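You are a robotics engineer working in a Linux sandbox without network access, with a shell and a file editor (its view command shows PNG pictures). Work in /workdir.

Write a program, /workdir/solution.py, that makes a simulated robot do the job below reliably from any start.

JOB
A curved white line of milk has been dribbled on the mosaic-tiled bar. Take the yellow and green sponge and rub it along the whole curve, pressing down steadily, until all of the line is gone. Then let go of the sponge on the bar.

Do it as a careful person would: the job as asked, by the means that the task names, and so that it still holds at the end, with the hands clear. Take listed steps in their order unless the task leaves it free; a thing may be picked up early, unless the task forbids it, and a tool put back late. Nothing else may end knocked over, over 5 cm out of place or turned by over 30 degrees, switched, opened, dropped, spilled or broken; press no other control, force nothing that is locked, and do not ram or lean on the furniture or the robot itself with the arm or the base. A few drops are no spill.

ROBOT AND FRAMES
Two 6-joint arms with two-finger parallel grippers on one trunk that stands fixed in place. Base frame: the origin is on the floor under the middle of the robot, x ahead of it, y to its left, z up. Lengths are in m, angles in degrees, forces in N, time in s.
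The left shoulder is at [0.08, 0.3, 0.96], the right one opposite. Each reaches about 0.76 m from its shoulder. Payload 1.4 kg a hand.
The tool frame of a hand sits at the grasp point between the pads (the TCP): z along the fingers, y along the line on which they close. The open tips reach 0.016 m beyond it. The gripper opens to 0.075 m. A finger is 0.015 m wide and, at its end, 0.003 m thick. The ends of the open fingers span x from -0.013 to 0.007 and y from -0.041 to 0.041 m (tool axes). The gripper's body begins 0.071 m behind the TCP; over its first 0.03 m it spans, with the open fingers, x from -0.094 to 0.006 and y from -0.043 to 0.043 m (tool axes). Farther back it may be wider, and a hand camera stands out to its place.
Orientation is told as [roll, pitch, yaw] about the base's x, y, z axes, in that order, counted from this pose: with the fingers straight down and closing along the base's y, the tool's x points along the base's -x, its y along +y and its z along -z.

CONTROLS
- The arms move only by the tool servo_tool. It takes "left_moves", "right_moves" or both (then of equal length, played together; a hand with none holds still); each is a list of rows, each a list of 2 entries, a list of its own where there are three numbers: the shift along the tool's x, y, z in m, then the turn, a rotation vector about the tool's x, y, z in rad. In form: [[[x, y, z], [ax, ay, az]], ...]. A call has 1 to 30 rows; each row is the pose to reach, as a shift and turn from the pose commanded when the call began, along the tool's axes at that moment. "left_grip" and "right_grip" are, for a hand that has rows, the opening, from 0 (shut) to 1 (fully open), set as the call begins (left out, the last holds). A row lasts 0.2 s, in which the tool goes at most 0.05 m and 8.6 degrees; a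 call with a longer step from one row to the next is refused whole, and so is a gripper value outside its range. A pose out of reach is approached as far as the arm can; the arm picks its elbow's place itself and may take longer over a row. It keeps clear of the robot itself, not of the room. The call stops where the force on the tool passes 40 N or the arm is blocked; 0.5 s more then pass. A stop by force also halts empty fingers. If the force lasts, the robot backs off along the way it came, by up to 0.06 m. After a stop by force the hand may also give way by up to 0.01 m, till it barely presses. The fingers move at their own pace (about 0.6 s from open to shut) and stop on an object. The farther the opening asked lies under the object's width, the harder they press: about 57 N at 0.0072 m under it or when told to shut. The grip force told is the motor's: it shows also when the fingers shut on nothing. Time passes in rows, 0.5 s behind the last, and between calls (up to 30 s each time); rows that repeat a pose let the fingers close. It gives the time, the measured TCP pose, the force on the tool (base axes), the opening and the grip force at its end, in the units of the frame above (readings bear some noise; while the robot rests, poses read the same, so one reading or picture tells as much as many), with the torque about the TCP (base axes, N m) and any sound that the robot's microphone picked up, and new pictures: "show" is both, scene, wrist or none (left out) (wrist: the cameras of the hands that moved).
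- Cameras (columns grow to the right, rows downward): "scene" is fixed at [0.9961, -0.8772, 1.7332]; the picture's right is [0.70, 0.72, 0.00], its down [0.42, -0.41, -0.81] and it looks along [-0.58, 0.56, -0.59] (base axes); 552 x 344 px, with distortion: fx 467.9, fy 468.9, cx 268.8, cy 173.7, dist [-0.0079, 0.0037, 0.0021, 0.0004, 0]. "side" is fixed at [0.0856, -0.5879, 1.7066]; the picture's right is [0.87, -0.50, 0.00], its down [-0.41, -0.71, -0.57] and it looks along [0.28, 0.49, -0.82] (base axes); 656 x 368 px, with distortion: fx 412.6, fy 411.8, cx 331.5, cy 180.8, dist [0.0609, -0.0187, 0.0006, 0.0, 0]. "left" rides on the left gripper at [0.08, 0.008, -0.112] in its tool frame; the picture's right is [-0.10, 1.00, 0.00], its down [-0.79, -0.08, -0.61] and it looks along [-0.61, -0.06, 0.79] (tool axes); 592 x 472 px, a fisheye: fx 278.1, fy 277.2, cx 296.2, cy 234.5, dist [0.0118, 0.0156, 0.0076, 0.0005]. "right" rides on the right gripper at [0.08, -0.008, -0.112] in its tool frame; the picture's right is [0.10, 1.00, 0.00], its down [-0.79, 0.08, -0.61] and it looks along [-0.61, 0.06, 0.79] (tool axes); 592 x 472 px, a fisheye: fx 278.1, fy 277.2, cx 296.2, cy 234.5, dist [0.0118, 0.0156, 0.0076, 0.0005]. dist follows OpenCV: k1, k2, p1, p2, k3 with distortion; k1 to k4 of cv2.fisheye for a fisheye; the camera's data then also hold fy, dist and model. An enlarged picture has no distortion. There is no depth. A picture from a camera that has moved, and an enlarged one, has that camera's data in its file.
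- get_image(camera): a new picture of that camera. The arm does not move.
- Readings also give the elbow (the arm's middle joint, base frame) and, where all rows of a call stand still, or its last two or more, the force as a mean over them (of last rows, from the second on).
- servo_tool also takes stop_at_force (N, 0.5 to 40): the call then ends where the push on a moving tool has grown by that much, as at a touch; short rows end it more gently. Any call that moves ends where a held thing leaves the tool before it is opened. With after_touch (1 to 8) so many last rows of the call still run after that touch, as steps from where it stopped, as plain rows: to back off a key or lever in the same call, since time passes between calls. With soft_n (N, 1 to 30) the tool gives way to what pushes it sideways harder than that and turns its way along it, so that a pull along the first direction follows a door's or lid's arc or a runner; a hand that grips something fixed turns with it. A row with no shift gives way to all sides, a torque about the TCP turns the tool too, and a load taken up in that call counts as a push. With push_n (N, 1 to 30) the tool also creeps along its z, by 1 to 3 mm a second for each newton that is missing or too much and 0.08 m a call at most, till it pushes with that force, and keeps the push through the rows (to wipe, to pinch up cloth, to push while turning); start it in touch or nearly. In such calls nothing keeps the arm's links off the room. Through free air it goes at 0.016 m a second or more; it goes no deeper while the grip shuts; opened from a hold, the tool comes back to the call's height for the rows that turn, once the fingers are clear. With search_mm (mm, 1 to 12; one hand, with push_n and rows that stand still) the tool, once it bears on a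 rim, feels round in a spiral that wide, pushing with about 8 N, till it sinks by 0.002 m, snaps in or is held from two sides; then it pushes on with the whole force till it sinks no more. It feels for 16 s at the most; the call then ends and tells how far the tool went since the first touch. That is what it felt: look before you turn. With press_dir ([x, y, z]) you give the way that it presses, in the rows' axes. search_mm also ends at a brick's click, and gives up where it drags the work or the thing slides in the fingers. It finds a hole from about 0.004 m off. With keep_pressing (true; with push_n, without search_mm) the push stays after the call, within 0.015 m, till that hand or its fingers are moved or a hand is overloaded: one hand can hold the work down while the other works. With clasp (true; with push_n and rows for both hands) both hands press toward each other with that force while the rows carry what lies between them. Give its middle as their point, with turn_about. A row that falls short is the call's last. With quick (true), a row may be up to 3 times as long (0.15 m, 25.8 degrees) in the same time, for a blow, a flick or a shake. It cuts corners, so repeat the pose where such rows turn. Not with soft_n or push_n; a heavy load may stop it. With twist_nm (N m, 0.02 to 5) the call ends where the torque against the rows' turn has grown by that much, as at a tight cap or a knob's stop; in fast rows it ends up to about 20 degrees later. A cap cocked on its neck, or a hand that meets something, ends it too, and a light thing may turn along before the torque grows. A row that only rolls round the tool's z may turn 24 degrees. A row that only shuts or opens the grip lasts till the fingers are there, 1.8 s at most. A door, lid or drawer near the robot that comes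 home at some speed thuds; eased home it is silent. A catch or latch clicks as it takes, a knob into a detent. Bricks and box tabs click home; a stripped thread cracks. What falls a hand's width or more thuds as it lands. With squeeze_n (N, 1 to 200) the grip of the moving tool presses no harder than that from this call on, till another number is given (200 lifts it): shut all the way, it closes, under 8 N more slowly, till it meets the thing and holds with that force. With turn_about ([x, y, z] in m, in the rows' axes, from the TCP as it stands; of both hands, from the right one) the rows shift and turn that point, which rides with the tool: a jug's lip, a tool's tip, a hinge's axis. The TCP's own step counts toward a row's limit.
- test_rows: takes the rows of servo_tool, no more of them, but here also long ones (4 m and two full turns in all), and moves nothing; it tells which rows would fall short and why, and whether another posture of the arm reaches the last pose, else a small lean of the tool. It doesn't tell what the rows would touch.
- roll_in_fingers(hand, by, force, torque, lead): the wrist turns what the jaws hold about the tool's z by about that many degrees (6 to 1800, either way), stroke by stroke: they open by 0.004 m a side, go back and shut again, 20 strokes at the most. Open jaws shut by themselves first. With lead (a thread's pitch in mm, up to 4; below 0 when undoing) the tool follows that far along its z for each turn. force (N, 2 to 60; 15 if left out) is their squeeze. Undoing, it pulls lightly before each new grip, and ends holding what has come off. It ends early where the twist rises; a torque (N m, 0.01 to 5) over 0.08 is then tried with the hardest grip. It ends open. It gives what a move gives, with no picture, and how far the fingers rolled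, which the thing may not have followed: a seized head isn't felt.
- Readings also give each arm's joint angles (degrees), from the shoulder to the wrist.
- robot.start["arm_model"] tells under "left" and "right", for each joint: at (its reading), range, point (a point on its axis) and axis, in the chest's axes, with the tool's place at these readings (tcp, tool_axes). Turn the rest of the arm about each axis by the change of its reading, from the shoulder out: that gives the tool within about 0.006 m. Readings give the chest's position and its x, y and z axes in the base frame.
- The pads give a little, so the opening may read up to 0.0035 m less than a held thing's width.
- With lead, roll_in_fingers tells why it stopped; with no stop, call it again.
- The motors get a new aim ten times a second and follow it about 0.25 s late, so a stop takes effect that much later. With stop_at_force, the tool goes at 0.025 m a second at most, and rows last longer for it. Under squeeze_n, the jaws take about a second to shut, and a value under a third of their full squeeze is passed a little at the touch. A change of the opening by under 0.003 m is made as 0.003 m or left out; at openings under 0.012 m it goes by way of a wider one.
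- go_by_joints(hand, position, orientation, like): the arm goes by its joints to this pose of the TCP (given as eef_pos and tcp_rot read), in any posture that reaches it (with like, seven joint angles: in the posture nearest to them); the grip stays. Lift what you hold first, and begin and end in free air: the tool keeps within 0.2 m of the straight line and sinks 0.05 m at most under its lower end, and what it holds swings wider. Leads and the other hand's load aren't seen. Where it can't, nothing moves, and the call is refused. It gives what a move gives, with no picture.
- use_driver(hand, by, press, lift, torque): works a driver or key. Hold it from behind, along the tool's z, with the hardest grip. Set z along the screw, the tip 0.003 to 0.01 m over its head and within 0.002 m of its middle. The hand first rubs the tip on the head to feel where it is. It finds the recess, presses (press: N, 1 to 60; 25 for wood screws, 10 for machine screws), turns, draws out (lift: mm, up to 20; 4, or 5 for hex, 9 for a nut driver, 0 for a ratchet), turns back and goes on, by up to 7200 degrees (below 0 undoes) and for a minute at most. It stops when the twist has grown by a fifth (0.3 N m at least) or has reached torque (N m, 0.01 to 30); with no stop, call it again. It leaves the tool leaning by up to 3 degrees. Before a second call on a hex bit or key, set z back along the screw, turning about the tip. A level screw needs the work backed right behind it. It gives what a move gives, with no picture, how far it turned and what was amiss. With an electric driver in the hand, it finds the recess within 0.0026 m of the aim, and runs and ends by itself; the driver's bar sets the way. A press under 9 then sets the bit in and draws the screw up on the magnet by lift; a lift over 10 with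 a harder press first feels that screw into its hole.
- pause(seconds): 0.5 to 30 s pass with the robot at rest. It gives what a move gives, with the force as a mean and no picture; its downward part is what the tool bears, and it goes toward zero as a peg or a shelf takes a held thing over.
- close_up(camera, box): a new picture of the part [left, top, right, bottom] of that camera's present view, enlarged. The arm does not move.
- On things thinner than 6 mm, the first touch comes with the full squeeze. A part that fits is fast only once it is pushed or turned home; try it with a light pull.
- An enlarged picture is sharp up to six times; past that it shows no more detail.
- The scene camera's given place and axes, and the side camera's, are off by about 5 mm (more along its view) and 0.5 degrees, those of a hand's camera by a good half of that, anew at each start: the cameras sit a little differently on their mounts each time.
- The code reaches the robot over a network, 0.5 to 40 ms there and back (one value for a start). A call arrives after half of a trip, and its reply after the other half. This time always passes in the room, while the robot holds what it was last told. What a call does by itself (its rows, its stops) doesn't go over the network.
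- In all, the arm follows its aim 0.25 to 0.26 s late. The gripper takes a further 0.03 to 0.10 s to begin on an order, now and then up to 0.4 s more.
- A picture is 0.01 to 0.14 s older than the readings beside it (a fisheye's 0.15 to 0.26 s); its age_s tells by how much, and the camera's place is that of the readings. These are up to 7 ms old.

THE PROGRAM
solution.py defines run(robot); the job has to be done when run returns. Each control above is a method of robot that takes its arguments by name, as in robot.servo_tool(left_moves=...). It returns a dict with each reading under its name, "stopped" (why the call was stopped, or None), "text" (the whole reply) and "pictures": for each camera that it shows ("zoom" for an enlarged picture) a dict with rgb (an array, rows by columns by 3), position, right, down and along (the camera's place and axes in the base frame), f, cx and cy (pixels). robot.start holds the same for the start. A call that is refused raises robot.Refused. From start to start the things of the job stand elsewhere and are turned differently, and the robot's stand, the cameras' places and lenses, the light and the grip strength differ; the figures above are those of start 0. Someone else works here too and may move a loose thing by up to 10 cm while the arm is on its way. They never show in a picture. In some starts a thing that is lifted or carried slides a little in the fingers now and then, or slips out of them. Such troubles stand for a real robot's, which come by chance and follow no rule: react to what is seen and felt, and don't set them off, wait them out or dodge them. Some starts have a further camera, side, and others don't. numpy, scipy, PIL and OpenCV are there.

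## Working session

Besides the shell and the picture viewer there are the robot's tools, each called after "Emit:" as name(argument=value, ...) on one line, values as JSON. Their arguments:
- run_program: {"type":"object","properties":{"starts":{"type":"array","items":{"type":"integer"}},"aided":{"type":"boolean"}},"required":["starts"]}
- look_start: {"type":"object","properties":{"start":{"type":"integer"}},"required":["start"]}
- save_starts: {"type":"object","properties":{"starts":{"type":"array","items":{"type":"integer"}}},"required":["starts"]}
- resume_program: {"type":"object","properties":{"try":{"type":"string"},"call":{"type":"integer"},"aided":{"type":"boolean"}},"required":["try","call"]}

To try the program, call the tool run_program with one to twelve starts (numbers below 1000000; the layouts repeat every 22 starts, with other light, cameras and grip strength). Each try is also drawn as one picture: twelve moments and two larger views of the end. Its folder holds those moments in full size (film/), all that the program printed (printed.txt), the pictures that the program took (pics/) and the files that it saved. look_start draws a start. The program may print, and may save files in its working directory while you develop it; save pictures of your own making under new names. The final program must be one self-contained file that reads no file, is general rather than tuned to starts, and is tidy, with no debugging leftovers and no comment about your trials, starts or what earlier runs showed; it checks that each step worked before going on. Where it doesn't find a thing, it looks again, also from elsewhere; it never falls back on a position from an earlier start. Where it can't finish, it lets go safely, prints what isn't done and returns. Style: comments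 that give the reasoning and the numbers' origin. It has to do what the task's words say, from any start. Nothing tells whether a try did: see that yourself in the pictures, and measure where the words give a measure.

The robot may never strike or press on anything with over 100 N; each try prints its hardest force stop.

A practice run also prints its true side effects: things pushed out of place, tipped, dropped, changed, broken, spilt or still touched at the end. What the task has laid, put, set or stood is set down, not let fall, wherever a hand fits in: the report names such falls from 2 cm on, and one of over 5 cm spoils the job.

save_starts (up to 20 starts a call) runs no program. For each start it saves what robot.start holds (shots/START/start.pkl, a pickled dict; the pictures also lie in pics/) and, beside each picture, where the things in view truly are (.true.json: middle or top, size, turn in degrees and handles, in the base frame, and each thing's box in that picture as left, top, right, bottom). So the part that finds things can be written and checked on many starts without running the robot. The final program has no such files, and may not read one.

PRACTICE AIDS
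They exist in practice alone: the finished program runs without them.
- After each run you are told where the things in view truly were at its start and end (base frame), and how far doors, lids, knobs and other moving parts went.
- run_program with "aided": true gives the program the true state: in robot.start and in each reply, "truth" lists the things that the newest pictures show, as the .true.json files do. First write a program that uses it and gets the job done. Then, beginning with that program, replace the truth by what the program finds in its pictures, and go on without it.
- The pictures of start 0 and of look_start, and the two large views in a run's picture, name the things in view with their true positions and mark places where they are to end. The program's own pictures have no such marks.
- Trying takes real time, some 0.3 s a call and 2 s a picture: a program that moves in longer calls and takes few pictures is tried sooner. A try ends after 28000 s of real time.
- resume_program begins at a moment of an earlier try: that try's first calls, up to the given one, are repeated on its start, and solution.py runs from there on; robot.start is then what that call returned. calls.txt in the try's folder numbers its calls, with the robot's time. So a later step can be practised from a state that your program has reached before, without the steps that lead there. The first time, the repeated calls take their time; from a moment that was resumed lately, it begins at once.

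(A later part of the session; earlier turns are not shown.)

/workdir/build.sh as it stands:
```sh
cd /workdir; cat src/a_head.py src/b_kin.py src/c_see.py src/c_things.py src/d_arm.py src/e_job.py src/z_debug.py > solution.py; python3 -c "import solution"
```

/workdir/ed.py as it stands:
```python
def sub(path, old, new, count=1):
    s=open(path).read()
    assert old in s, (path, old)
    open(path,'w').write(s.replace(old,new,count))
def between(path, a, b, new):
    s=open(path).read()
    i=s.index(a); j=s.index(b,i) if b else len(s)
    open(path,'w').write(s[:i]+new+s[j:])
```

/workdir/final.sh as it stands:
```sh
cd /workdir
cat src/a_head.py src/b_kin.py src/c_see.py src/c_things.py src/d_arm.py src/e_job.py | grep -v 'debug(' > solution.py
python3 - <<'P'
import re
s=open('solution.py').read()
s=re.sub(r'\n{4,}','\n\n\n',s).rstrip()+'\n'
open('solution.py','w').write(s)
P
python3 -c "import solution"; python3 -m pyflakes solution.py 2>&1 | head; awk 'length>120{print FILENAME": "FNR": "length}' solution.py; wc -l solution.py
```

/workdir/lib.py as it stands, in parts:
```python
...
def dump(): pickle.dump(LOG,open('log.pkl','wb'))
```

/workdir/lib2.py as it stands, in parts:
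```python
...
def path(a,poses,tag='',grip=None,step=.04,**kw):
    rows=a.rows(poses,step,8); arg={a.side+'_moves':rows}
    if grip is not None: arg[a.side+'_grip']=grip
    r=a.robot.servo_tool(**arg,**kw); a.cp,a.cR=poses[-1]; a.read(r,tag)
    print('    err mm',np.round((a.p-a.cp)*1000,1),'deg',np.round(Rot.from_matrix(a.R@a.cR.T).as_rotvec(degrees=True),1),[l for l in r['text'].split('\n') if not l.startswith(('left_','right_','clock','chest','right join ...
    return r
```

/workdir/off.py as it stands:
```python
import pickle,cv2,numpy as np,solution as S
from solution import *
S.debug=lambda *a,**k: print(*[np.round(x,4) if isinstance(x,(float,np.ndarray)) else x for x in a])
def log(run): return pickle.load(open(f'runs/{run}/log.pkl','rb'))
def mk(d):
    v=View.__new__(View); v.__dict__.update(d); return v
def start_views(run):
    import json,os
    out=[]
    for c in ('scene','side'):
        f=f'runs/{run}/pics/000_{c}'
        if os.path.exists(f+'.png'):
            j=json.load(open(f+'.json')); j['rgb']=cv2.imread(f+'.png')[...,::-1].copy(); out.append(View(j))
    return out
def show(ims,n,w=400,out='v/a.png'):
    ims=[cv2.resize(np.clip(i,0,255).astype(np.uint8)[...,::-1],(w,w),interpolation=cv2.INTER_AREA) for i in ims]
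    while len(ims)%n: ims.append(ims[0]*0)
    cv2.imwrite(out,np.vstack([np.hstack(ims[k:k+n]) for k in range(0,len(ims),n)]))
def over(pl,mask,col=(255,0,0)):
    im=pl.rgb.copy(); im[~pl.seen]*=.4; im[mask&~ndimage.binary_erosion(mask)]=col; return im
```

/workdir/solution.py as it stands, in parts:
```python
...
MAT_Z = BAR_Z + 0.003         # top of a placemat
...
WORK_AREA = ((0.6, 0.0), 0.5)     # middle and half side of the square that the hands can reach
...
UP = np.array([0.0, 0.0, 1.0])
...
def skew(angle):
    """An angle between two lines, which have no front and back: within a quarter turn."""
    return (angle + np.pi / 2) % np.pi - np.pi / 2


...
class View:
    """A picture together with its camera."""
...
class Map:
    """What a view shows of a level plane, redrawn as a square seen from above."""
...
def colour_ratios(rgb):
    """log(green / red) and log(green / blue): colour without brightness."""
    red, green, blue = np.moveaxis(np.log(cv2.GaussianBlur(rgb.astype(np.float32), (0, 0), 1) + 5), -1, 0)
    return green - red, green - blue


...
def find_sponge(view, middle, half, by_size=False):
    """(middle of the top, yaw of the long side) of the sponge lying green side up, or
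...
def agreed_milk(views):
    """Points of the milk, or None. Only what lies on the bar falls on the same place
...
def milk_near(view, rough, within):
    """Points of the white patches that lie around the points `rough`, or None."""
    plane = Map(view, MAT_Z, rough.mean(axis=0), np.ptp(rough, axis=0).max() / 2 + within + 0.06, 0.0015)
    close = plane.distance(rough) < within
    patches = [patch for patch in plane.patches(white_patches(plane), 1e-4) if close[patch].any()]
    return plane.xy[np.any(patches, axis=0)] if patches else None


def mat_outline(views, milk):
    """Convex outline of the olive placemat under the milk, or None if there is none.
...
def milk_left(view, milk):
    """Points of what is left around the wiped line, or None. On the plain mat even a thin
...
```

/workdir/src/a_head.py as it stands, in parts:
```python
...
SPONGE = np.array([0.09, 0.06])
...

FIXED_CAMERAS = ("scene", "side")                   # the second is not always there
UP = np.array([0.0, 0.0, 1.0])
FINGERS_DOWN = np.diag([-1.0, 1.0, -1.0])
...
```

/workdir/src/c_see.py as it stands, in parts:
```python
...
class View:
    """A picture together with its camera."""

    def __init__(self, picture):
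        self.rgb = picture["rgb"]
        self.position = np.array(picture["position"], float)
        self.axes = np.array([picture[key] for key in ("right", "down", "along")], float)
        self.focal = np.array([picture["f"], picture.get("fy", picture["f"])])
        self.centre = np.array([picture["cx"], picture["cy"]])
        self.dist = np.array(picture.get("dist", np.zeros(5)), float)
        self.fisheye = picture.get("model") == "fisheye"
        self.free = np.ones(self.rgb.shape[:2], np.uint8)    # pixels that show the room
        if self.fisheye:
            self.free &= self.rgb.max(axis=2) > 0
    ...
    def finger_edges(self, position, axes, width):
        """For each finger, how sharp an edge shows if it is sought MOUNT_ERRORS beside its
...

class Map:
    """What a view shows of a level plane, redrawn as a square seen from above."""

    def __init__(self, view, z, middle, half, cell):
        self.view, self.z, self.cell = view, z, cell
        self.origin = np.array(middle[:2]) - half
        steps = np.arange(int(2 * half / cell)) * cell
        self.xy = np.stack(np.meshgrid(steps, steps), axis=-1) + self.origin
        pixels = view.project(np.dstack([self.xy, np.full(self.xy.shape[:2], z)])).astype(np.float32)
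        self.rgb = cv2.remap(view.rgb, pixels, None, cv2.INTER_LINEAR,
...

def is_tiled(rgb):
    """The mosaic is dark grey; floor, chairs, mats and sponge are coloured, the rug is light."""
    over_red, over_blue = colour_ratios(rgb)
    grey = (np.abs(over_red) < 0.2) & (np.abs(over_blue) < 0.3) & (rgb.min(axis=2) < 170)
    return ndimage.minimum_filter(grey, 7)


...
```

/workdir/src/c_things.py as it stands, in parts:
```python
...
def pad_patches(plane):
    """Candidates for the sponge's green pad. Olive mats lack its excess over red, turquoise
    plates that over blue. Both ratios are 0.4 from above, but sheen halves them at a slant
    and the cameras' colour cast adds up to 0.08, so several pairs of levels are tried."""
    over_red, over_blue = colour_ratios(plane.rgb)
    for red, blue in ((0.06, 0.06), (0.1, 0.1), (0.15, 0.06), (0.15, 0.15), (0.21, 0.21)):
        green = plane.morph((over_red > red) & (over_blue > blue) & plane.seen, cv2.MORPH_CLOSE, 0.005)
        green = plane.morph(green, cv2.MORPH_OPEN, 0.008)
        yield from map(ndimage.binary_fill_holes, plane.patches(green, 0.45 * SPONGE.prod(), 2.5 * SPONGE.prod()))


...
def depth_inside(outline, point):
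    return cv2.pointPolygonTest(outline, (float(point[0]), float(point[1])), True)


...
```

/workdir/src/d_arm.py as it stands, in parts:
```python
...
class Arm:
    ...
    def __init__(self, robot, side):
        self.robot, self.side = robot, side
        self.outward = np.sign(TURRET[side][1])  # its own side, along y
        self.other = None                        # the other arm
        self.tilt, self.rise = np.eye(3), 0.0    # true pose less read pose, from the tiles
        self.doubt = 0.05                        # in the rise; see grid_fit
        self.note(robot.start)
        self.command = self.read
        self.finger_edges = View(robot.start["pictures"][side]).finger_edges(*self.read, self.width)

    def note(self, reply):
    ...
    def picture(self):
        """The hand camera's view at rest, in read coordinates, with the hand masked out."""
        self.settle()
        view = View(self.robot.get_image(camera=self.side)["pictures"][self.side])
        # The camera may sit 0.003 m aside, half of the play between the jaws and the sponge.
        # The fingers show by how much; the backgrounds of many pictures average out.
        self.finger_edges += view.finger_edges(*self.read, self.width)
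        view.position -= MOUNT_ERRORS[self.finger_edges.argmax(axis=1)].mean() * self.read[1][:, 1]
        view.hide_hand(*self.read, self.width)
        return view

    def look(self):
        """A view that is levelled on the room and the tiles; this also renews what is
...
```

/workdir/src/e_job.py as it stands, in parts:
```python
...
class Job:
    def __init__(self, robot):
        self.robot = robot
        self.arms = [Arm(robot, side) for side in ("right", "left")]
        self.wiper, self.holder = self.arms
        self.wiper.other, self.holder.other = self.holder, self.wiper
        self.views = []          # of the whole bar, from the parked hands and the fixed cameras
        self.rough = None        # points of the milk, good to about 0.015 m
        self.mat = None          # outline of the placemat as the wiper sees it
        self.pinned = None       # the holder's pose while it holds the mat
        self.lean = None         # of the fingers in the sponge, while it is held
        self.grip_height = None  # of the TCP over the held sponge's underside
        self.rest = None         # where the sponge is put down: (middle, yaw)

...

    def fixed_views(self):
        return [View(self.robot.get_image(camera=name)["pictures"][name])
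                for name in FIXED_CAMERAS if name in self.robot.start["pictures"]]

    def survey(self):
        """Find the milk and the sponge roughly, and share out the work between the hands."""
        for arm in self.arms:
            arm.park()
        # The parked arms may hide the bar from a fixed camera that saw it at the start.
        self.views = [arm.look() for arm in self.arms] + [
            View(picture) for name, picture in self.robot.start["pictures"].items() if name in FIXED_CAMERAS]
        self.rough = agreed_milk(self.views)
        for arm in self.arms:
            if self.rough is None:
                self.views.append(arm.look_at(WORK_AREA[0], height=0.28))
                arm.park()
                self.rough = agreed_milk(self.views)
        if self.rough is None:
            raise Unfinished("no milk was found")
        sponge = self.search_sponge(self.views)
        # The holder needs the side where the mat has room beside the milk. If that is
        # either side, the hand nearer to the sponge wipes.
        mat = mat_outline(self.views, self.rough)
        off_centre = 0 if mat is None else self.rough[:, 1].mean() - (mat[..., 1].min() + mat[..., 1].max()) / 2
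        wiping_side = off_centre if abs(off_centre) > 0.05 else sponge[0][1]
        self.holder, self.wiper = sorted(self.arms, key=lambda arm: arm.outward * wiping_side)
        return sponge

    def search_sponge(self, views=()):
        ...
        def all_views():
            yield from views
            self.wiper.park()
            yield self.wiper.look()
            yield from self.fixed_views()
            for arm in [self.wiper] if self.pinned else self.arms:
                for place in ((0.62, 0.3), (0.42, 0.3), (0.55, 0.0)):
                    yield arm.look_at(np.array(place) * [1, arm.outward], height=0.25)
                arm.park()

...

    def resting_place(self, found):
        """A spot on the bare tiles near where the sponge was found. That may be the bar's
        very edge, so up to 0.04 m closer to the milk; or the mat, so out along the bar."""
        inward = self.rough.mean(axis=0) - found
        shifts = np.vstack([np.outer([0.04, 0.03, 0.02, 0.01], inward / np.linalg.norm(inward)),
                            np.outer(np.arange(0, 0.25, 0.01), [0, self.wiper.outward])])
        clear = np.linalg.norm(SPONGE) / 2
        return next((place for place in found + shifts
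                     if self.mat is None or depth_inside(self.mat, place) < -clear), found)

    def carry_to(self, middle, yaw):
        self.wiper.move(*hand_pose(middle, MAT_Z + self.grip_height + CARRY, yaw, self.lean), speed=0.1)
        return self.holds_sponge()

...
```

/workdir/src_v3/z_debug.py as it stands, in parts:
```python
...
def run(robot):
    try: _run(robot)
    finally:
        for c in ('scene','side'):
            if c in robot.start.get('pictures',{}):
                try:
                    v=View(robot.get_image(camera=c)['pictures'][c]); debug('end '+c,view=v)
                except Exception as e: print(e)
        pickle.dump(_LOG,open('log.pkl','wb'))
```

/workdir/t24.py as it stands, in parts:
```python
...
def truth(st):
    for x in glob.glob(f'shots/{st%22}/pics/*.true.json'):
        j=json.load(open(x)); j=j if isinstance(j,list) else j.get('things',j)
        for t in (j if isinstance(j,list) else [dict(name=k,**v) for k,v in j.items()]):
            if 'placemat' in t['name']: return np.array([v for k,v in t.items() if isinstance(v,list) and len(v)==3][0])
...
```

```bash
cd /workdir && cat > t30.py <<'E'
from off import *
import glob,json,os
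from t24 import truth
S.debug=lambda *a,**k:None
def lr(rgb): 
    l=np.log(rgb.astype(float)+5); return np.stack([l[...,1]-l[...,0],l[...,1]-l[...,2]],-1)
data=[]
def load(f):
    j=json.load(open(f+'.json')); j['rgb']=cv2.imread(f+'.png')[...,::-1].copy(); return View(j)
dirs={s:f'shots/{s}' for s in range(40)}
for r in sorted(sum([glob.glob(f'runs/{n}*') for n in ('019','021','026','027')],[])): dirs[int(r.split('start')[1])]=r
for s,d in dirs.items():
    mat=truth(s)
    for c in ('scene','side'):
        if not os.path.exists(f'{d}/pics/000_{c}.png'): print('no',c,s); continue
        v=load(f'{d}/pics/000_{c}'); pl=Map(v,MAT_Z,mat[:2]+[-.05,-.118],.09,.001); g=pl.rgb[...,1]
        px=pl.rgb[(g>np.percentile(g,92))&pl.seen]
        if len(px)>500 and 150<np.median(px[:,1]) and np.median(px.max(1))<250: data.append((c,s,v.rgb,np.median(lr(px),0)))
for run in sorted(sum([glob.glob(f'runs/{n}*') for n in ('019','021','022','028')],[])):
    L=log(run[5:]); s=int(run.split('start')[1]); mat=truth(s)
    for side in ('left','right'):
        vs=[mk(v) for t,a,v in L if t=='look' and a[0]==side]
        if len(vs)<2: continue
        pl=Map(vs[1],MAT_Z,mat[:2]+[-.05,-.118],.09,.001); g=pl.rgb[...,1]
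        data.append((side,s,cv2.imread(f'{run}/pics/000_{side}.png')[...,::-1].copy(),np.median(lr(pl.rgb)[(g>np.percentile(g,92))&pl.seen],0)))
pickle.dump(data,open('wb.pkl','wb'))
for c in ('scene','side','left','right'):
    m=np.array([x[3] for x in data if x[0]==c]); print(c,len(m),m.std(0).round(3),m.min(0).round(2),m.max(0).round(2),[(x[1],x[3].round(2).tolist()) for x in data if x[0]==c and np.abs(x[3]).max()>.12])
E
python3 t30.py
cat > t31.py <<'E'
import pickle,numpy as np,cv2
from scipy import ndimage
from solution import colour_ratios
data=pickle.load(open('wb.pkl','rb'))
def est(rgb,sig,lim,prior):
    ok=(rgb.min(2)>25)&(rgb.max(2)<245)
    r,b=colour_ratios(rgb)
    edges=np.arange(-lim,lim+.001,.01)
    h=np.histogram2d(r[ok],b[ok],[edges,edges])[0]
    h=ndimage.gaussian_filter(h,sig/.01,mode='constant')
    c=(edges[1:]+edges[:-1])/2
    if prior: h=h*np.exp(-.5*(c[:,None]**2+c[None]**2)/prior**2)
    i,j=np.unravel_index(h.argmax(),h.shape); return np.array([c[i],c[j]])
rng=np.random.default_rng(0)
for sig,lim,prior in ((.03,.35,0),(.05,.35,0),(.05,.4,.25),(.08,.4,.25)):
    print(sig,lim,prior)
    for c in ('scene','side','left','right'):
        out=[]
        for cast in (0,1):
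            d=[]
            for x in data:
                if x[0]!=c: continue
                k=rng.uniform(-.2,.2,2)*cast
                rgb=np.clip(x[2]*np.exp([-k[0],0,-k[1]]),0,255).astype(np.uint8)
                d.append(est(rgb,sig,lim,prior)-x[3]-k*.95)
            d=np.array(d); out+=[np.median(d,0).round(3),d.std(0).round(3),np.abs(d-np.median(d,0)).max(0).round(2),'|']
        print('  ',c,*out)
E
python3 t31.py
```

```text
scene 70 [0.024 0.024] [-0.06 -0.02] [0.07 0.09] []
side 70 [0.027 0.022] [-0.04 -0.04] [0.09 0.07] []
left 32 [0.022 0.043] [-0.02 -0.03] [0.06 0.23] [(81, [-0.02, 0.23])]
right 31 [0.035 0.023] [-0.1  -0.04] [0.08 0.06] []
0.03 0.35 0
   scene [-0.015 -0.01 ] [0.009 0.011] [0.02 0.06] | [-0.01  -0.006] [0.009 0.012] [0.03 0.07] |
   side [-0.015 -0.011] [0.01  0.012] [0.03 0.04] | [-0.01  -0.003] [0.012 0.026] [0.06 0.19] |
   left [-0.03   0.001] [0.007 0.009] [0.01 0.04] | [-0.02   0.009] [0.013 0.015] [0.06 0.07] |
   right [-0.026  0.007] [0.015 0.016] [0.05 0.06] | [-0.019  0.013] [0.018 0.018] [0.06 0.07] |
0.05 0.35 0
   scene [-0.017 -0.006] [0.008 0.011] [0.02 0.05] | [-0.013 -0.004] [0.008 0.012] [0.02 0.06] |
   side [-0.017 -0.008] [0.009 0.012] [0.02 0.04] | [-0.013 -0.002] [0.01  0.012] [0.03 0.04] |
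   left [-0.029  0.001] [0.007 0.01 ] [0.01 0.04] | [-0.023  0.013] [0.008 0.012] [0.02 0.05] |
   right [-0.031  0.011] [0.012 0.014] [0.04 0.06] | [-0.028  0.02 ] [0.012 0.013] [0.03 0.05] |
0.05 0.4 0.25
   scene [-0.016 -0.007] [0.007 0.011] [0.02 0.05] | [-0.011  0.002] [0.01  0.012] [0.03 0.05] |
   side [-0.017 -0.009] [0.008 0.011] [0.03 0.04] | [-0.01  -0.002] [0.01  0.012] [0.02 0.04] |
   left [-0.029  0.001] [0.006 0.008] [0.01 0.03] | [-0.019  0.01 ] [0.01  0.012] [0.02 0.03] |
   right [-0.029  0.01 ] [0.01  0.011] [0.02 0.04] | [-0.022  0.017] [0.015 0.016] [0.04 0.04] |
0.08 0.4 0.25
   scene [-0.019 -0.003] [0.006 0.011] [0.02 0.05] | [-0.012  0.008] [0.013 0.02 ] [0.03 0.06] |
   side [-0.019 -0.001] [0.007 0.011] [0.02 0.03] | [-0.015  0.004] [0.015 0.017] [0.05 0.04] |
   left [-0.028  0.003] [0.008 0.009] [0.02 0.02] | [-0.024  0.015] [0.023 0.027] [0.1  0.12] |
   right [-0.03   0.016] [0.009 0.01 ] [0.02 0.03] | [-0.022  0.02 ] [0.02  0.021] [0.05 0.05] |
```

```bash
cd /workdir && python3 - <<'E'
from ed import *
J='src/e_job.py'; C='src/c_see.py'; A='src/d_arm.py'; T='src/c_things.py'
between(J,'    def resting_place','    def carry_to','''    def resting_place(self, found):
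        """Only where the sponge lay, and from there to the milk, is the bar sure to be. The
        first may be its very edge, so the sponge goes up to 0.04 m further in, short of the mat."""
        inward = self.rough.mean(axis=0) - found
        places = found + np.outer([0.04, 0.03, 0.02, 0.01], inward / np.linalg.norm(inward))
        clear = np.linalg.norm(SPONGE) / 2
        return next((place for place in places
                     if self.mat is None or depth_inside(self.mat, place) < -clear), found)

''')
sub(C,'''    """A picture together with its camera."""

    def __init__(self, picture):
        self.rgb = picture["rgb"]
''','''    """A picture, with its colour channels scaled by `gains`, together with its camera."""

    def __init__(self, picture, gains):
        self.rgb = np.clip(picture["rgb"] * gains, 0, 255).astype(np.uint8)
''')
sub(C,'''class Map:
''','''class Camera:
    """One of the robot's cameras, freed of its colour cast."""

    def __init__(self, robot, name):
        self.robot, self.name = robot, name
        self.gains = white_balance(robot.start["pictures"][name]["rgb"])
        self.first = View(robot.start["pictures"][name], self.gains)

    def view(self):
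        return View(self.robot.get_image(camera=self.name)["pictures"][self.name], self.gains)


class Map:
''')
sub(C,'''def is_tiled(rgb):
''','''def white_balance(rgb):
    """Gains that turn the commonest near-grey of a picture grey: it belongs to the robot
    and the tiles. A cast of a quarter would make milk cream and tiles olive. No gain is
    under 1, so that overexposed white stays white."""
    usable = (rgb.min(axis=2) > 25) & (rgb.max(axis=2) < 245)
    levels = np.linspace(-0.4, 0.4, 81)
    counts = np.histogram2d(*(ratio[usable] for ratio in colour_ratios(rgb)), len(levels), [[-0.405, 0.405]] * 2)[0]
    # Shading scatters a surface's colour by about 0.05; small casts are the likelier ones.
    likely = np.exp(-0.5 * (levels / 0.25) ** 2)
    score = ndimage.gaussian_filter(counts, 5, mode="constant") * np.outer(likely, likely)
    over_red, over_blue = levels[list(np.unravel_index(score.argmax(), score.shape))]
    gains = np.exp([over_red, 0, over_blue])
    return gains / gains.min()


def is_tiled(rgb):
''')
sub(A,'''        self.finger_edges = View(robot.start["pictures"][side]).finger_edges(*self.read, self.width)
''','''        self.camera = Camera(robot, side)
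        self.finger_edges = self.camera.first.finger_edges(*self.read, self.width)
''')
sub(A,'View(self.robot.get_image(camera=self.side)["pictures"][self.side])','self.camera.view()')
between(J,'    def fixed_views','    def survey','')
sub(J,'''        self.robot = robot
        self.arms''','''        self.cameras = [Camera(robot, name) for name in ("scene", "side") if name in robot.start["pictures"]]
        self.arms''')
sub(J,'''[arm.look() for arm in self.arms] + [
            View(picture) for name, picture in self.robot.start["pictures"].items() if name in FIXED_CAMERAS]''','[arm.look() for arm in self.arms] + [camera.first for camera in self.cameras]')
sub(J,'yield from self.fixed_views()','yield from (camera.view() for camera in self.cameras)')
sub('src/a_head.py','''FIXED_CAMERAS = ("scene", "side")                   # the second is not always there
''','')
sub(T,'''plates that over blue. Both ratios are 0.4 from above, but sheen halves them at a slant
    and the cameras' colour cast adds up to 0.08, so several pairs of levels are tried."""''','''plates that over blue. Both ratios are 0.4 from above, but at a slant the sheen takes
    more than half of that, so several pairs of levels are tried."""''')
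sub('src/z_debug.py',"v=View(robot.get_image(camera=c)['pictures'][c])","v=Camera(robot,c).view()")
sub('off.py',"out.append(View(j))","out.append(View(j,white_balance(j['rgb'])))")
E
sh build.sh; grep -n "self.robot" src/e_job.py
```

```text
(no output)
```

Emit:
save_starts(starts=[100,101,102,103,104,105,106,107,108,109,110,111,112,113,114,115,116,117,118,119])

```text
shots/100: start.pkl, pics/000_scene.true.json, pics/000_right.true.json, pics/000_left.true.json, pics/000_side.true.json
shots/101: start.pkl, pics/000_scene.true.json, pics/000_right.true.json, pics/000_left.true.json, pics/000_side.true.json
shots/102: start.pkl, pics/000_scene.true.json, pics/000_right.true.json, pics/000_left.true.json, pics/000_side.true.json
shots/103: start.pkl, pics/000_scene.true.json, pics/000_right.true.json, pics/000_left.true.json, pics/000_side.true.json
shots/104: start.pkl, pics/000_scene.true.json, pics/000_right.true.json, pics/000_left.true.json, pics/000_side.true.json
shots/105: start.pkl, pics/000_scene.true.json, pics/000_right.true.json, pics/000_left.true.json, pics/000_side.true.json
shots/106: start.pkl, pics/000_scene.true.json, pics/000_right.true.json, pics/000_left.true.json, pics/000_side.true.json
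shots/107: start.pkl, pics/000_scene.true.json, pics/000_right.true.json, pics/000_left.true.json, pics/000_side.true.json
shots/108: start.pkl, pics/000_scene.true.json, pics/000_right.true.json, pics/000_left.true.json, pics/000_side.true.json
shots/109: start.pkl, pics/000_scene.true.json, pics/000_right.true.json, pics/000_left.true.json, pics/000_side.true.json
shots/110: start.pkl, pics/000_scene.true.json, pics/000_right.true.json, pics/000_left.true.json, pics/000_side.true.json
shots/111: start.pkl, pics/000_scene.true.json, pics/000_right.true.json, pics/000_left.true.json, pics/000_side.true.json
shots/112: start.pkl, pics/000_scene.true.json, pics/000_right.true.json, pics/000_left.true.json, pics/000_side.true.json
shots/113: start.pkl, pics/000_scene.true.json, pics/000_right.true.json, pics/000_left.true.json, pics/000_side.true.json
shots/114: start.pkl, pics/000_scene.true.json, pics/000_right.true.json, pics/000_left.true.json, pics/000_side.true.json
shots/115: start.pkl, pics/000_scene.true.json, pics/000_right.true.json, pics/000_left.true.json, pics/000_side.true.json
shots/116: start.pkl, pics/000_scene.true.json, pics/000_right.true.json, pics/000_left.true.json, pics/000_side.true.json
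shots/117: start.pkl, pics/000_scene.true.json, pics/000_right.true.json, pics/000_left.true.json, pics/000_side.true.json
shots/118: start.pkl, pics/000_scene.true.json, pics/000_right.true.json, pics/000_left.true.json, pics/000_side.true.json
shots/119: start.pkl, pics/000_scene.true.json, pics/000_right.true.json, pics/000_left.true.json, pics/000_side.true.json
```

Emit:
save_starts(starts=[120,121,122,123,124,125,126,127,128,129,130,131,132,133,134,135,136,137,138,139])

```text
shots/120: start.pkl, pics/000_scene.true.json, pics/000_right.true.json, pics/000_left.true.json, pics/000_side.true.json
shots/121: start.pkl, pics/000_scene.true.json, pics/000_right.true.json, pics/000_left.true.json, pics/000_side.true.json
shots/122: start.pkl, pics/000_scene.true.json, pics/000_right.true.json, pics/000_left.true.json, pics/000_side.true.json
shots/123: start.pkl, pics/000_scene.true.json, pics/000_right.true.json, pics/000_left.true.json, pics/000_side.true.json
shots/124: start.pkl, pics/000_scene.true.json, pics/000_right.true.json, pics/000_left.true.json, pics/000_side.true.json
shots/125: start.pkl, pics/000_scene.true.json, pics/000_right.true.json, pics/000_left.true.json, pics/000_side.true.json
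shots/126: start.pkl, pics/000_scene.true.json, pics/000_right.true.json, pics/000_left.true.json, pics/000_side.true.json
shots/127: start.pkl, pics/000_scene.true.json, pics/000_right.true.json, pics/000_left.true.json, pics/000_side.true.json
shots/128: start.pkl, pics/000_scene.true.json, pics/000_right.true.json, pics/000_left.true.json, pics/000_side.true.json
shots/129: start.pkl, pics/000_scene.true.json, pics/000_right.true.json, pics/000_left.true.json, pics/000_side.true.json
shots/130: start.pkl, pics/000_scene.true.json, pics/000_right.true.json, pics/000_left.true.json, pics/000_side.true.json
shots/131: start.pkl, pics/000_scene.true.json, pics/000_right.true.json, pics/000_left.true.json, pics/000_side.true.json
shots/132: start.pkl, pics/000_scene.true.json, pics/000_right.true.json, pics/000_left.true.json, pics/000_side.true.json
shots/133: start.pkl, pics/000_scene.true.json, pics/000_right.true.json, pics/000_left.true.json, pics/000_side.true.json
shots/134: start.pkl, pics/000_scene.true.json, pics/000_right.true.json, pics/000_left.true.json, pics/000_side.true.json
shots/135: start.pkl, pics/000_scene.true.json, pics/000_right.true.json, pics/000_left.true.json, pics/000_side.true.json
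shots/136: start.pkl, pics/000_scene.true.json, pics/000_right.true.json, pics/000_left.true.json, pics/000_side.true.json
shots/137: start.pkl, pics/000_scene.true.json, pics/000_right.true.json, pics/000_left.true.json, pics/000_side.true.json
shots/138: start.pkl, pics/000_scene.true.json, pics/000_right.true.json, pics/000_left.true.json, pics/000_side.true.json
shots/139: start.pkl, pics/000_scene.true.json, pics/000_right.true.json, pics/000_left.true.json, pics/000_side.true.json
```

Emit:
save_starts(starts=[140,141,142,143,144,145,146,147,148,149,150,151,152,153,154,155,156,157,158,159])

```text
shots/140: start.pkl, pics/000_scene.true.json, pics/000_right.true.json, pics/000_left.true.json, pics/000_side.true.json
shots/141: start.pkl, pics/000_scene.true.json, pics/000_right.true.json, pics/000_left.true.json, pics/000_side.true.json
shots/142: start.pkl, pics/000_scene.true.json, pics/000_right.true.json, pics/000_left.true.json, pics/000_side.true.json
shots/143: start.pkl, pics/000_scene.true.json, pics/000_right.true.json, pics/000_left.true.json, pics/000_side.true.json
shots/144: start.pkl, pics/000_scene.true.json, pics/000_right.true.json, pics/000_left.true.json, pics/000_side.true.json
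shots/145: start.pkl, pics/000_scene.true.json, pics/000_right.true.json, pics/000_left.true.json, pics/000_side.true.json
shots/146: start.pkl, pics/000_scene.true.json, pics/000_right.true.json, pics/000_left.true.json, pics/000_side.true.json
shots/147: start.pkl, pics/000_scene.true.json, pics/000_right.true.json, pics/000_left.true.json, pics/000_side.true.json
shots/148: start.pkl, pics/000_scene.true.json, pics/000_right.true.json, pics/000_left.true.json, pics/000_side.true.json
shots/149: start.pkl, pics/000_scene.true.json, pics/000_right.true.json, pics/000_left.true.json, pics/000_side.true.json
shots/150: start.pkl, pics/000_scene.true.json, pics/000_right.true.json, pics/000_left.true.json, pics/000_side.true.json
shots/151: start.pkl, pics/000_scene.true.json, pics/000_right.true.json, pics/000_left.true.json, pics/000_side.true.json
shots/152: start.pkl, pics/000_scene.true.json, pics/000_right.true.json, pics/000_left.true.json, pics/000_side.true.json
shots/153: start.pkl, pics/000_scene.true.json, pics/000_right.true.json, pics/000_left.true.json, pics/000_side.true.json
shots/154: start.pkl, pics/000_scene.true.json, pics/000_right.true.json, pics/000_left.true.json, pics/000_side.true.json
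shots/155: start.pkl, pics/000_scene.true.json, pics/000_right.true.json, pics/000_left.true.json, pics/000_side.true.json
shots/156: start.pkl, pics/000_scene.true.json, pics/000_right.true.json, pics/000_left.true.json, pics/000_side.true.json
shots/157: start.pkl, pics/000_scene.true.json, pics/000_right.true.json, pics/000_left.true.json, pics/000_side.true.json
shots/158: start.pkl, pics/000_scene.true.json, pics/000_right.true.json, pics/000_left.true.json, pics/000_side.true.json
shots/159: start.pkl, pics/000_scene.true.json, pics/000_right.true.json, pics/000_left.true.json, pics/000_side.true.json
```

Emit:
save_starts(starts=[160,161,162,163,164,165,166,167,168,169,170,171,172,173,174,175,176,177,178,179])

```text
shots/160: start.pkl, pics/000_scene.true.json, pics/000_right.true.json, pics/000_left.true.json, pics/000_side.true.json
shots/161: start.pkl, pics/000_scene.true.json, pics/000_right.true.json, pics/000_left.true.json, pics/000_side.true.json
shots/162: start.pkl, pics/000_scene.true.json, pics/000_right.true.json, pics/000_left.true.json, pics/000_side.true.json
shots/163: start.pkl, pics/000_scene.true.json, pics/000_right.true.json, pics/000_left.true.json, pics/000_side.true.json
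shots/164: start.pkl, pics/000_scene.true.json, pics/000_right.true.json, pics/000_left.true.json, pics/000_side.true.json
shots/165: start.pkl, pics/000_scene.true.json, pics/000_right.true.json, pics/000_left.true.json, pics/000_side.true.json
shots/166: start.pkl, pics/000_scene.true.json, pics/000_right.true.json, pics/000_left.true.json, pics/000_side.true.json
shots/167: start.pkl, pics/000_scene.true.json, pics/000_right.true.json, pics/000_left.true.json, pics/000_side.true.json
shots/168: start.pkl, pics/000_scene.true.json, pics/000_right.true.json, pics/000_left.true.json, pics/000_side.true.json
shots/169: start.pkl, pics/000_scene.true.json, pics/000_right.true.json, pics/000_left.true.json, pics/000_side.true.json
shots/170: start.pkl, pics/000_scene.true.json, pics/000_right.true.json, pics/000_left.true.json, pics/000_side.true.json
shots/171: start.pkl, pics/000_scene.true.json, pics/000_right.true.json, pics/000_left.true.json, pics/000_side.true.json
shots/172: start.pkl, pics/000_scene.true.json, pics/000_right.true.json, pics/000_left.true.json, pics/000_side.true.json
shots/173: start.pkl, pics/000_scene.true.json, pics/000_right.true.json, pics/000_left.true.json, pics/000_side.true.json
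shots/174: start.pkl, pics/000_scene.true.json, pics/000_right.true.json, pics/000_left.true.json, pics/000_side.true.json
shots/175: start.pkl, pics/000_scene.true.json, pics/000_right.true.json, pics/000_left.true.json, pics/000_side.true.json
shots/176: start.pkl, pics/000_scene.true.json, pics/000_right.true.json, pics/000_left.true.json, pics/000_side.true.json
shots/177: start.pkl, pics/000_scene.true.json, pics/000_right.true.json, pics/000_left.true.json, pics/000_side.true.json
shots/178: start.pkl, pics/000_scene.true.json, pics/000_right.true.json, pics/000_left.true.json, pics/000_side.true.json
shots/179: start.pkl, pics/000_scene.true.json, pics/000_right.true.json, pics/000_left.true.json, pics/000_side.true.json
```

```bash
cd /workdir && cat > t32.py <<'E'
from off import *
import glob,os
dirs={int(d[6:]):d for d in glob.glob('shots/*')}
for r in sorted(sum([glob.glob(f'runs/{n}*') for n in ('019','021','026','027')],[])): dirs[int(r.split('start')[1])]=r
rows=[]
for s,d in sorted(dirs.items()):
    for c in ('scene','side','left','right'):
        f=f'{d}/pics/000_{c}.png'
        if not os.path.exists(f): print('no',c,s); continue
        rgb=cv2.imread(f)[...,::-1]; g=np.log(white_balance(rgb)); grey=rgb.mean(2).astype(np.float32); ok=rgb.max(2)>0
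        fine=np.abs(grey-cv2.GaussianBlur(grey,(0,0),1)); mid=np.abs(cv2.GaussianBlur(grey,(0,0),1)-cv2.GaussianBlur(grey,(0,0),3))
        rows.append((s,c,g[0]-g[1],g[2]-g[1],np.median(grey[ok]),np.percentile(fine[ok],25),np.percentile(fine[ok],99)/np.percentile(mid[ok],99)))
for c in ('scene','side','left','right'):
    R=[r for r in rows if r[1]==c]; X=np.array([r[2:] for r in R]); S_=np.array([r[0] for r in R])
    print(c,len(R))
    for k,n in enumerate(('red','blue','bright','noise','sharp')):
        o=np.argsort(X[:,k]); print('  ',n,'med %.2f'%np.median(X[:,k]),[(int(S_[i]),round(float(X[i,k]),2)) for i in o[:3]],[(int(S_[i]),round(float(X[i,k]),2)) for i in o[-3:]])
E
python3 t32.py
```

```text
scene 164
   red med -0.01 [(54, -0.08), (23, -0.07), (47, -0.06)] [(127, 0.05), (87, 0.05), (44, 0.07)]
   blue med 0.01 [(44, -0.07), (147, -0.07), (140, -0.05)] [(81, 0.07), (125, 0.07), (45, 0.08)]
   bright med 94.67 [(148, 57.33), (143, 63.0), (107, 65.67)] [(47, 123.0), (54, 127.33), (51, 196.67)]
   noise med 0.56 [(148, 0.29), (107, 0.32), (78, 0.35)] [(60, 0.92), (135, 0.93), (160, 0.94)]
   sharp med 0.83 [(131, 0.58), (28, 0.61), (125, 0.61)] [(123, 1.1), (119, 1.13), (156, 1.13)]
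side 164
   red med -0.01 [(103, -0.11), (127, -0.08), (80, -0.06)] [(145, 0.07), (57, 0.07), (86, 0.08)]
   blue med 0.01 [(22, -0.07), (44, -0.05), (117, -0.05)] [(155, 0.08), (103, 0.09), (47, 0.1)]
   bright med 98.00 [(13, 55.67), (179, 61.67), (45, 66.33)] [(103, 130.33), (8, 135.33), (2, 141.0)]
   noise med 0.57 [(45, 0.32), (145, 0.33), (126, 0.33)] [(162, 0.89), (154, 0.9), (169, 0.91)]
   sharp med 0.82 [(30, 0.59), (179, 0.61), (22, 0.61)] [(60, 1.12), (141, 1.14), (74, 1.14)]
left 164
   red med -0.02 [(114, -0.16), (38, -0.1), (157, -0.09)] [(10, 0.05), (156, 0.05), (111, 0.06)]
   blue med 0.02 [(10, -0.05), (22, -0.05), (167, -0.04)] [(38, 0.1), (114, 0.11), (81, 0.25)]
   bright med 61.17 [(78, 46.0), (145, 46.33), (24, 46.67)] [(59, 98.67), (141, 100.33), (49, 107.33)]
   noise med 0.42 [(31, 0.24), (81, 0.25), (62, 0.25)] [(47, 0.78), (162, 0.78), (28, 0.81)]
   sharp med 0.60 [(102, 0.39), (179, 0.39), (78, 0.4)] [(28, 0.96), (173, 0.97), (63, 1.02)]
right 164
   red med -0.03 [(47, -0.13), (131, -0.12), (169, -0.11)] [(31, 0.05), (121, 0.06), (24, 0.11)]
   blue med 0.03 [(24, -0.06), (144, -0.05), (164, -0.04)] [(146, 0.07), (125, 0.1), (45, 0.1)]
   bright med 80.67 [(68, 63.33), (36, 64.33), (24, 64.67)] [(142, 105.33), (59, 105.67), (49, 113.0)]
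   noise med 0.42 [(53, 0.26), (125, 0.26), (174, 0.27)] [(10, 0.75), (60, 0.75), (82, 0.78)]
   sharp med 0.70 [(174, 0.41), (53, 0.42), (113, 0.42)] [(175, 1.18), (102, 1.19), (14, 1.2)]
```

```bash
cd /workdir && cat > t33.py <<'E'
from off import *
import glob
from t24 import truth
S.debug=lambda *a,**k:None
for run in sorted(sum([glob.glob(f'runs/{n}*') for n in ('019','021','025','028')],[])):
    L=log(run[5:]); tags=[t for t,a,v in L]; mat=truth(int(run.split('start')[1]))
    G={s:white_balance(cv2.imread(f'{run}/pics/000_{s}.png')[...,::-1]) for s in ('left','right')}
    def view(i):
        v=mk(L[i][2]); v.rgb=np.clip(v.rgb*G[L[i][1][0]],0,255).astype(np.uint8); return v
    looks=[i for i,t in enumerate(tags) if t=='look']
    views=[view(i) for i in looks[:2]]+start_views(run[5:])
    rough=agreed_milk(views); left=milk_near(view(looks[2]),rough,.03)
    m=mat_outline([view(looks[2])]+views,rough)[:,0]-mat[:2]
    sp=[]
    for i,(t,a,v) in enumerate(L):
        if t=='hover':
            s=find_sponge(view(max(j for j in looks if j<i)),a[0][0],.2,True); sp.append(None if s is None else round(float(np.linalg.norm(s[0]-a[0][0])*1000),1))
    ins=[milk_left(view(tags.index('look',k)),L[k][1][0]) for k,t in enumerate(tags) if t=='inspect']
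    print(run[5:],((rough.mean(0)-mat[:2])*1000).round(),None if left is None else (np.ptp(left,axis=0)*1000).round(),(m.min(0)*1000).round(),(m.max(0)*1000).round(),''.join('+' if find_sponge(v,*WORK_AREA) else '-' for v in views),sp,ins)
E
python3 t33.py; sh final.sh; cp solution.py final_b.py
```

```text
019_start44 [ -54. -121.] [ 75. 149.] [-172. -239.] [164. 223.] ++++ [0.0, 0.2, 0.2] [None]
019_start45 [ -51. -110.] [ 77. 147.] [-169. -225.] [164. 240.] ++++ [0.9, 0.6, 3.4, 3.5] [None]
019_start46 [ -53. -119.] [ 77. 147.] [-171. -237.] [168. 228.] ++++ [3.2, 4.6, 0.7] [None]
019_start47 [ -51. -116.] [ 74. 148.] [-166. -240.] [164. 225.] ++++ [4.8] [None]
019_start48 [ -49. -119.] [ 75. 147.] [-167. -234.] [166. 228.] ++++ [0.1] [None]
019_start49 [ -50. -122.] [ 78. 149.] [-174. -234.] [165. 225.] ++++ [4.2] [None]
019_start50 [ -54. -115.] [ 78. 150.] [-169. -233.] [164. 232.] ++++ [] []
019_start51 [ -50. -118.] [ 75. 147.] [-168. -233.] [165. 223.] ++++ [1.1, 1.3] [None]
019_start52 [ -50. -113.] [ 75. 149.] [-177. -228.] [165. 225.] ++++ [0.3] [None]
019_start53 [ -50. -112.] [ 77. 147.] [-159. -227.] [168. 238.] ++++ [4.2, 5.0, 4.8, 1.4] [None]
019_start54 [ -54. -116.] [ 75. 148.] [-172. -234.] [161. 231.] ++++ [1.4, 4.2] [None]
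021_start50 [ -53. -116.] [ 78. 149.] [-168. -237.] [165. 234.] ++++ [0.2, 0.3] [None]
021_start55 [ -55. -116.] [ 74. 147.] [-173. -237.] [163. 240.] ++++ [0.1, 0.1] [None]
021_start56 [ -49. -124.] [ 76. 149.] [-170. -242.] [166. 232.] ++++ [2.4, 2.7] [None]
021_start57 [ -52. -114.] [ 75. 147.] [-176. -238.] [163. 233.] ++++ [1.0, 5.8] [None]
021_start58 [ -52. -121.] [ 75. 147.] [-167. -239.] [169. 223.] ++++ [2.9, 1.7, 3.5] [None]
021_start59 [ -49. -117.] [ 75. 148.] [-167. -229.] [166. 236.] ++++ [1.2, 1.3, 3.8, 4.1, 3.8] [None]
021_start60 [ -51. -116.] [ 75. 147.] [-163. -225.] [170. 222.] ++++ [5.0, 5.4, 0.4] [None]
021_start61 [ -56. -115.] [ 77. 147.] [-174. -230.] [168. 235.] ++++ [4.1, 0.8, 2.3] [None]
021_start62 [ -54. -117.] [ 78. 149.] [-172. -229.] [164. 227.] ++++ [1.1, 1.3] [None]
021_start63 [ -50. -116.] [ 75. 147.] [-168. -231.] [165. 240.] ++++ [0.6, 0.6] [None]
021_start64 [ -50. -115.] [ 75. 147.] [-165. -230.] [162. 229.] ++++ [0.2] [None]
021_start65 [ -52. -119.] [ 75. 150.] [-173. -231.] [166. 225.] +++- [1.5, 3.2, 3.1] [None]
025_start10 [ -53. -118.] [ 75. 149.] [-162. -230.] [159. 223.] ++++ [0.1, 0.5, 0.1, 0.3] [None]
025_start16 [ -52. -116.] [ 75. 147.] [-158. -228.] [166. 237.] ++++ [1.9, 3.2, 1.3, 0.8] [None]
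025_start18 [ -48. -114.] [ 75. 149.] [-169. -232.] [167. 233.] ++++ [0.8, 1.2] [None]
025_start6 [ -47. -112.] [ 74. 149.] [-168. -236.] [165. 241.] ++++ [1.6, 0.3, 0.1, 0.9] [None]
028_start81 [ -55. -118.] [ 78. 152.] [-173. -236.] [166. 226.] ++++ [1.0, 1.4] []
python3.13: No module named pyflakes
1106 solution.py
```

```bash
cd /workdir && sh build.sh && cat > t34.py <<'E'
from off import *
import glob
S.debug=lambda *a,**k:None
D=[]
for run in sorted(sum([glob.glob(f'runs/{n}*') for n in ('019','021','025','028')],[])):
    L=log(run[5:]); tags=[t for t,a,v in L]
    G=white_balance(cv2.imread(f'{run}/pics/000_right.png')[...,::-1])
    looks=[i for i,t in enumerate(tags) if t=='look']
    for i,(t,a,v) in enumerate(L):
        if t=='hover':
            v=mk(L[max(j for j in looks if j<i)][2]); s0=find_sponge(v,a[0][0],.2,True)
            v.rgb=np.clip(v.rgb*G,0,255).astype(np.uint8); s=find_sponge(v,a[0][0],.2,True)
            if s0 is None or s is None: print(run,i,s0,s); continue
            r=v.axes[0].copy(); r[2]=0; r/=np.linalg.norm(r); d=(s[0]-s0[0])*1000
            D.append([d@r,d@np.cross(UP,r),d[2],np.degrees(skew(s[1]-s0[1]))])
D=np.array(D); print(len(D),'lateral, along, z, yaw'); print(D.mean(0).round(1),D.std(0).round(1),np.abs(D).max(0).round(1))
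E
python3 t34.py; sh final.sh; cmp solution.py final_b.py
```

```text
68 lateral, along, z, yaw
[-0.1  0.2  0.1  0.1] [0.2 2.  1.3 0.2] [0.8 5.5 3.6 1. ]
python3.13: No module named pyflakes
1106 solution.py
```

Emit:
run_program(starts=[81,114,24,131,169,125,174,113,175,145,148,103])

```text
start 81: the program ran to its end; ended at 140 s after 74 calls; force stops 0; side effects: none; picture: runs/033_start81/film.png
truly, at the start (base frame, m): sponge middle [0.634, -0.322, 0.929]; mug middle [0.179, 0.557, 0.961], turned -130.0 degrees; placemat middle [0.545, 0.057, 0.914], turned -90.0 degrees; coffee bean jar middle [0.27, 0.69, 0.973], turned -90.0 degrees
truly, at the end (base frame, m): sponge middle [0.613, -0.268, 0.929]; mug middle [0.179, 0.557, 0.961], turned -130.0 degrees; placemat middle [0.545, 0.06, 0.914], turned -90.0 degrees; coffee bean jar middle [0.27, 0.69, 0.973], turned -90.0 degrees

start 114: the program ran to its end; ended at 123 s after 61 calls; force stops 0; side effects: none; picture: runs/033_start114/film.png
truly, at the start (base frame, m): sponge middle [0.553, -0.332, 0.929]; placemat middle [0.545, 0.107, 0.914], turned -90.0 degrees; mug middle [0.179, 0.607, 0.961], turned -130.0 degrees
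truly, at the end (base frame, m): sponge middle [0.548, -0.292, 0.929]; placemat middle [0.545, 0.11, 0.914], turned -90.0 degrees; mug middle [0.179, 0.607, 0.961], turned -130.0 degrees

start 24: the program ran to its end; ended at 123 s after 61 calls; force stops 0; side effects: none; picture: runs/033_start24/film.png
truly, at the start (base frame, m): sponge middle [0.594, -0.261, 0.929]; mug middle [0.129, 0.657, 0.961], turned -130.0 degrees; coffee bean jar middle [0.22, 0.79, 0.973], turned -90.0 degrees; ground coffee glass middle [0.36, 0.82, 0.951], turned -90.0 degrees; placemat middle [0.495, 0.157, 0.914], turned -90.0 degrees; teaspoon middle [0.158, 0.88, 0.918], turned -82.0 degrees
truly, at the end (base frame, m): sponge middle [0.573, -0.224, 0.929]; placemat middle [0.495, 0.158, 0.914], turned -90.0 degrees

start 131: the program ran to its end; ended at 121 s after 63 calls; force stops 0; side effects: none; picture: runs/033_start131/film.png
truly, at the start (base frame, m): sponge middle [0.523, -0.259, 0.929]; placemat middle [0.545, 0.107, 0.914], turned -90.0 degrees; mug middle [0.179, 0.607, 0.961], turned -130.0 degrees; coffee bean jar middle [0.27, 0.74, 0.973], turned -90.0 degrees
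truly, at the end (base frame, m): sponge middle [0.519, -0.222, 0.929]; placemat middle [0.544, 0.107, 0.914], turned -90.0 degrees; mug middle [0.179, 0.607, 0.961], turned -130.0 degrees

start 169: the program ran to its end; ended at 140 s after 75 calls; force stops 0; side effects: none; picture: runs/033_start169/film.png
truly, at the start (base frame, m): sponge middle [0.634, -0.322, 0.929]; mug middle [0.179, 0.557, 0.961], turned -130.0 degrees; placemat middle [0.545, 0.057, 0.914], turned -90.0 degrees; coffee bean jar middle [0.27, 0.69, 0.973], turned -90.0 degrees; ground coffee glass middle [0.41, 0.72, 0.951], turned -90.0 degrees
truly, at the end (base frame, m): sponge middle [0.62, -0.275, 0.929]; mug middle [0.179, 0.557, 0.961], turned -130.0 degrees; placemat middle [0.545, 0.06, 0.914], turned -90.0 degrees; coffee bean jar middle [0.27, 0.69, 0.973], turned -90.0 degrees

start 125: the program ran to its end; ended at 141 s after 78 calls; force stops 0; side effects: none; picture: runs/033_start125/film.png
truly, at the start (base frame, m): sponge middle [0.634, -0.322, 0.929]; mug middle [0.179, 0.557, 0.961], turned -130.0 degrees; placemat middle [0.545, 0.057, 0.914], turned -90.0 degrees; coffee bean jar middle [0.27, 0.69, 0.973], turned -90.0 degrees; ground coffee glass middle [0.41, 0.72, 0.951], turned -90.0 degrees
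truly, at the end (base frame, m): sponge middle [0.616, -0.272, 0.929]; mug middle [0.179, 0.557, 0.961], turned -130.0 degrees; placemat middle [0.545, 0.059, 0.914], turned -90.0 degrees; coffee bean jar middle [0.27, 0.69, 0.973], turned -90.0 degrees

start 174: the program ran to its end; ended at 120 s after 63 calls; force stops 0; side effects: none; picture: runs/033_start174/film.png
truly, at the start (base frame, m): sponge middle [0.544, -0.268, 0.929]; placemat middle [0.495, 0.107, 0.914], turned -90.0 degrees; mug middle [0.129, 0.607, 0.961], turned -130.0 degrees
truly, at the end (base frame, m): sponge middle [0.53, -0.231, 0.929]; placemat middle [0.495, 0.108, 0.914], turned -90.0 degrees; mug middle [0.129, 0.607, 0.961], turned -130.0 degrees

start 113: the program ran to its end; ended at 118 s after 62 calls; force stops 0; side effects: none; picture: runs/033_start113/film.png
truly, at the start (base frame, m): sponge middle [0.451, -0.287, 0.929]; placemat middle [0.495, 0.057, 0.914], turned -90.0 degrees; mug middle [0.129, 0.557, 0.961], turned -130.0 degrees; ground coffee glass middle [0.36, 0.72, 0.951], turned -90.0 degrees
truly, at the end (base frame, m): sponge middle [0.451, -0.246, 0.929]; placemat middle [0.495, 0.06, 0.914], turned -90.0 degrees; mug middle [0.129, 0.557, 0.961], turned -130.0 degrees; coffee bean jar middle [0.22, 0.69, 0.973], turned -90.0 degrees

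start 175: the program ran to its end; ended at 124 s after 66 calls; force stops 0; side effects: none; picture: runs/033_start175/film.png
truly, at the start (base frame, m): sponge middle [0.523, -0.259, 0.929]; placemat middle [0.545, 0.107, 0.914], turned -90.0 degrees; mug middle [0.179, 0.607, 0.961], turned -130.0 degrees; coffee bean jar middle [0.27, 0.74, 0.973], turned -90.0 degrees
truly, at the end (base frame, m): sponge middle [0.515, -0.219, 0.929]; placemat middle [0.545, 0.108, 0.914], turned -90.0 degrees; mug middle [0.179, 0.607, 0.961], turned -130.0 degrees

start 145: the program ran to its end; ended at 136 s after 73 calls; force stops 0; side effects: none; picture: runs/033_start145/film.png
truly, at the start (base frame, m): sponge middle [0.623, -0.32, 0.929]; mug middle [0.129, 0.557, 0.961], turned -130.0 degrees; placemat middle [0.495, 0.057, 0.914], turned -90.0 degrees; coffee bean jar middle [0.22, 0.69, 0.973], turned -90.0 degrees; ground coffee glass middle [0.36, 0.72, 0.951], turned -90.0 degrees
truly, at the end (base frame, m): sponge middle [0.608, -0.272, 0.929]; placemat middle [0.495, 0.057, 0.914], turned -90.0 degrees; mug middle [0.129, 0.557, 0.961], turned -130.0 degrees; coffee bean jar middle [0.22, 0.69, 0.973], turned -90.0 degrees

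start 148: the program ran to its end; ended at 142 s after 76 calls; force stops 0; side effects: none; picture: runs/033_start148/film.png
truly, at the start (base frame, m): sponge middle [0.553, -0.024, 0.929]; placemat middle [0.545, 0.257, 0.914], turned -90.0 degrees
truly, at the end (base frame, m): sponge middle [0.56, -0.029, 0.929]; placemat middle [0.545, 0.258, 0.914], turned -90.0 degrees

start 103: the program ran to its end; ended at 141 s after 75 calls; force stops 0; side effects: none; picture: runs/033_start103/film.png
truly, at the start (base frame, m): sponge middle [0.634, -0.322, 0.929]; mug middle [0.179, 0.557, 0.961], turned -130.0 degrees; placemat middle [0.545, 0.057, 0.914], turned -90.0 degrees; coffee bean jar middle [0.27, 0.69, 0.973], turned -90.0 degrees
truly, at the end (base frame, m): sponge middle [0.619, -0.281, 0.929]; mug middle [0.179, 0.557, 0.961], turned -130.0 degrees; placemat middle [0.545, 0.059, 0.914], turned -90.0 degrees; coffee bean jar middle [0.27, 0.69, 0.973], turned -90.0 degrees
```

```bash
cd /workdir && cat runs/033_start*/printed.txt | wc -c && cat > chk2.py <<'E'
import sys,glob,cv2,numpy as np
runs=sorted(sum([glob.glob('runs/'+n+'_*') for n in sys.argv[1].split(',')],[]),key=lambda r:int(r.split('start')[1]))
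cells=[]
for r in runs:
    right=sorted(glob.glob(r+'/pics/*_right.png')); big=cv2.imread(r+'/film.png')
    def fit(im,w,h=190): return cv2.resize(im,(w,h),interpolation=cv2.INTER_AREA)
    hand=lambda f: fit(cv2.imread(f)[20:260,140:460],250)
    row=[hand(right[2]),hand(right[-1]),fit(big[600:830,640+150:-150],280)]
    cv2.putText(row[0],r.split('_')[1],(5,16),0,.55,(0,255,255),2); cv2.putText(row[1],'after',(5,16),0,.55,(0,255,255),2)
    cells.append(np.hstack(row))
if len(cells)%2: cells.append(cells[0]*0)
cv2.imwrite(sys.argv[2],np.vstack([np.hstack(cells[k:k+2]) for k in range(0,len(cells),2)]))
E
python3 chk2.py 033 v/a.png
```

```text
0
```

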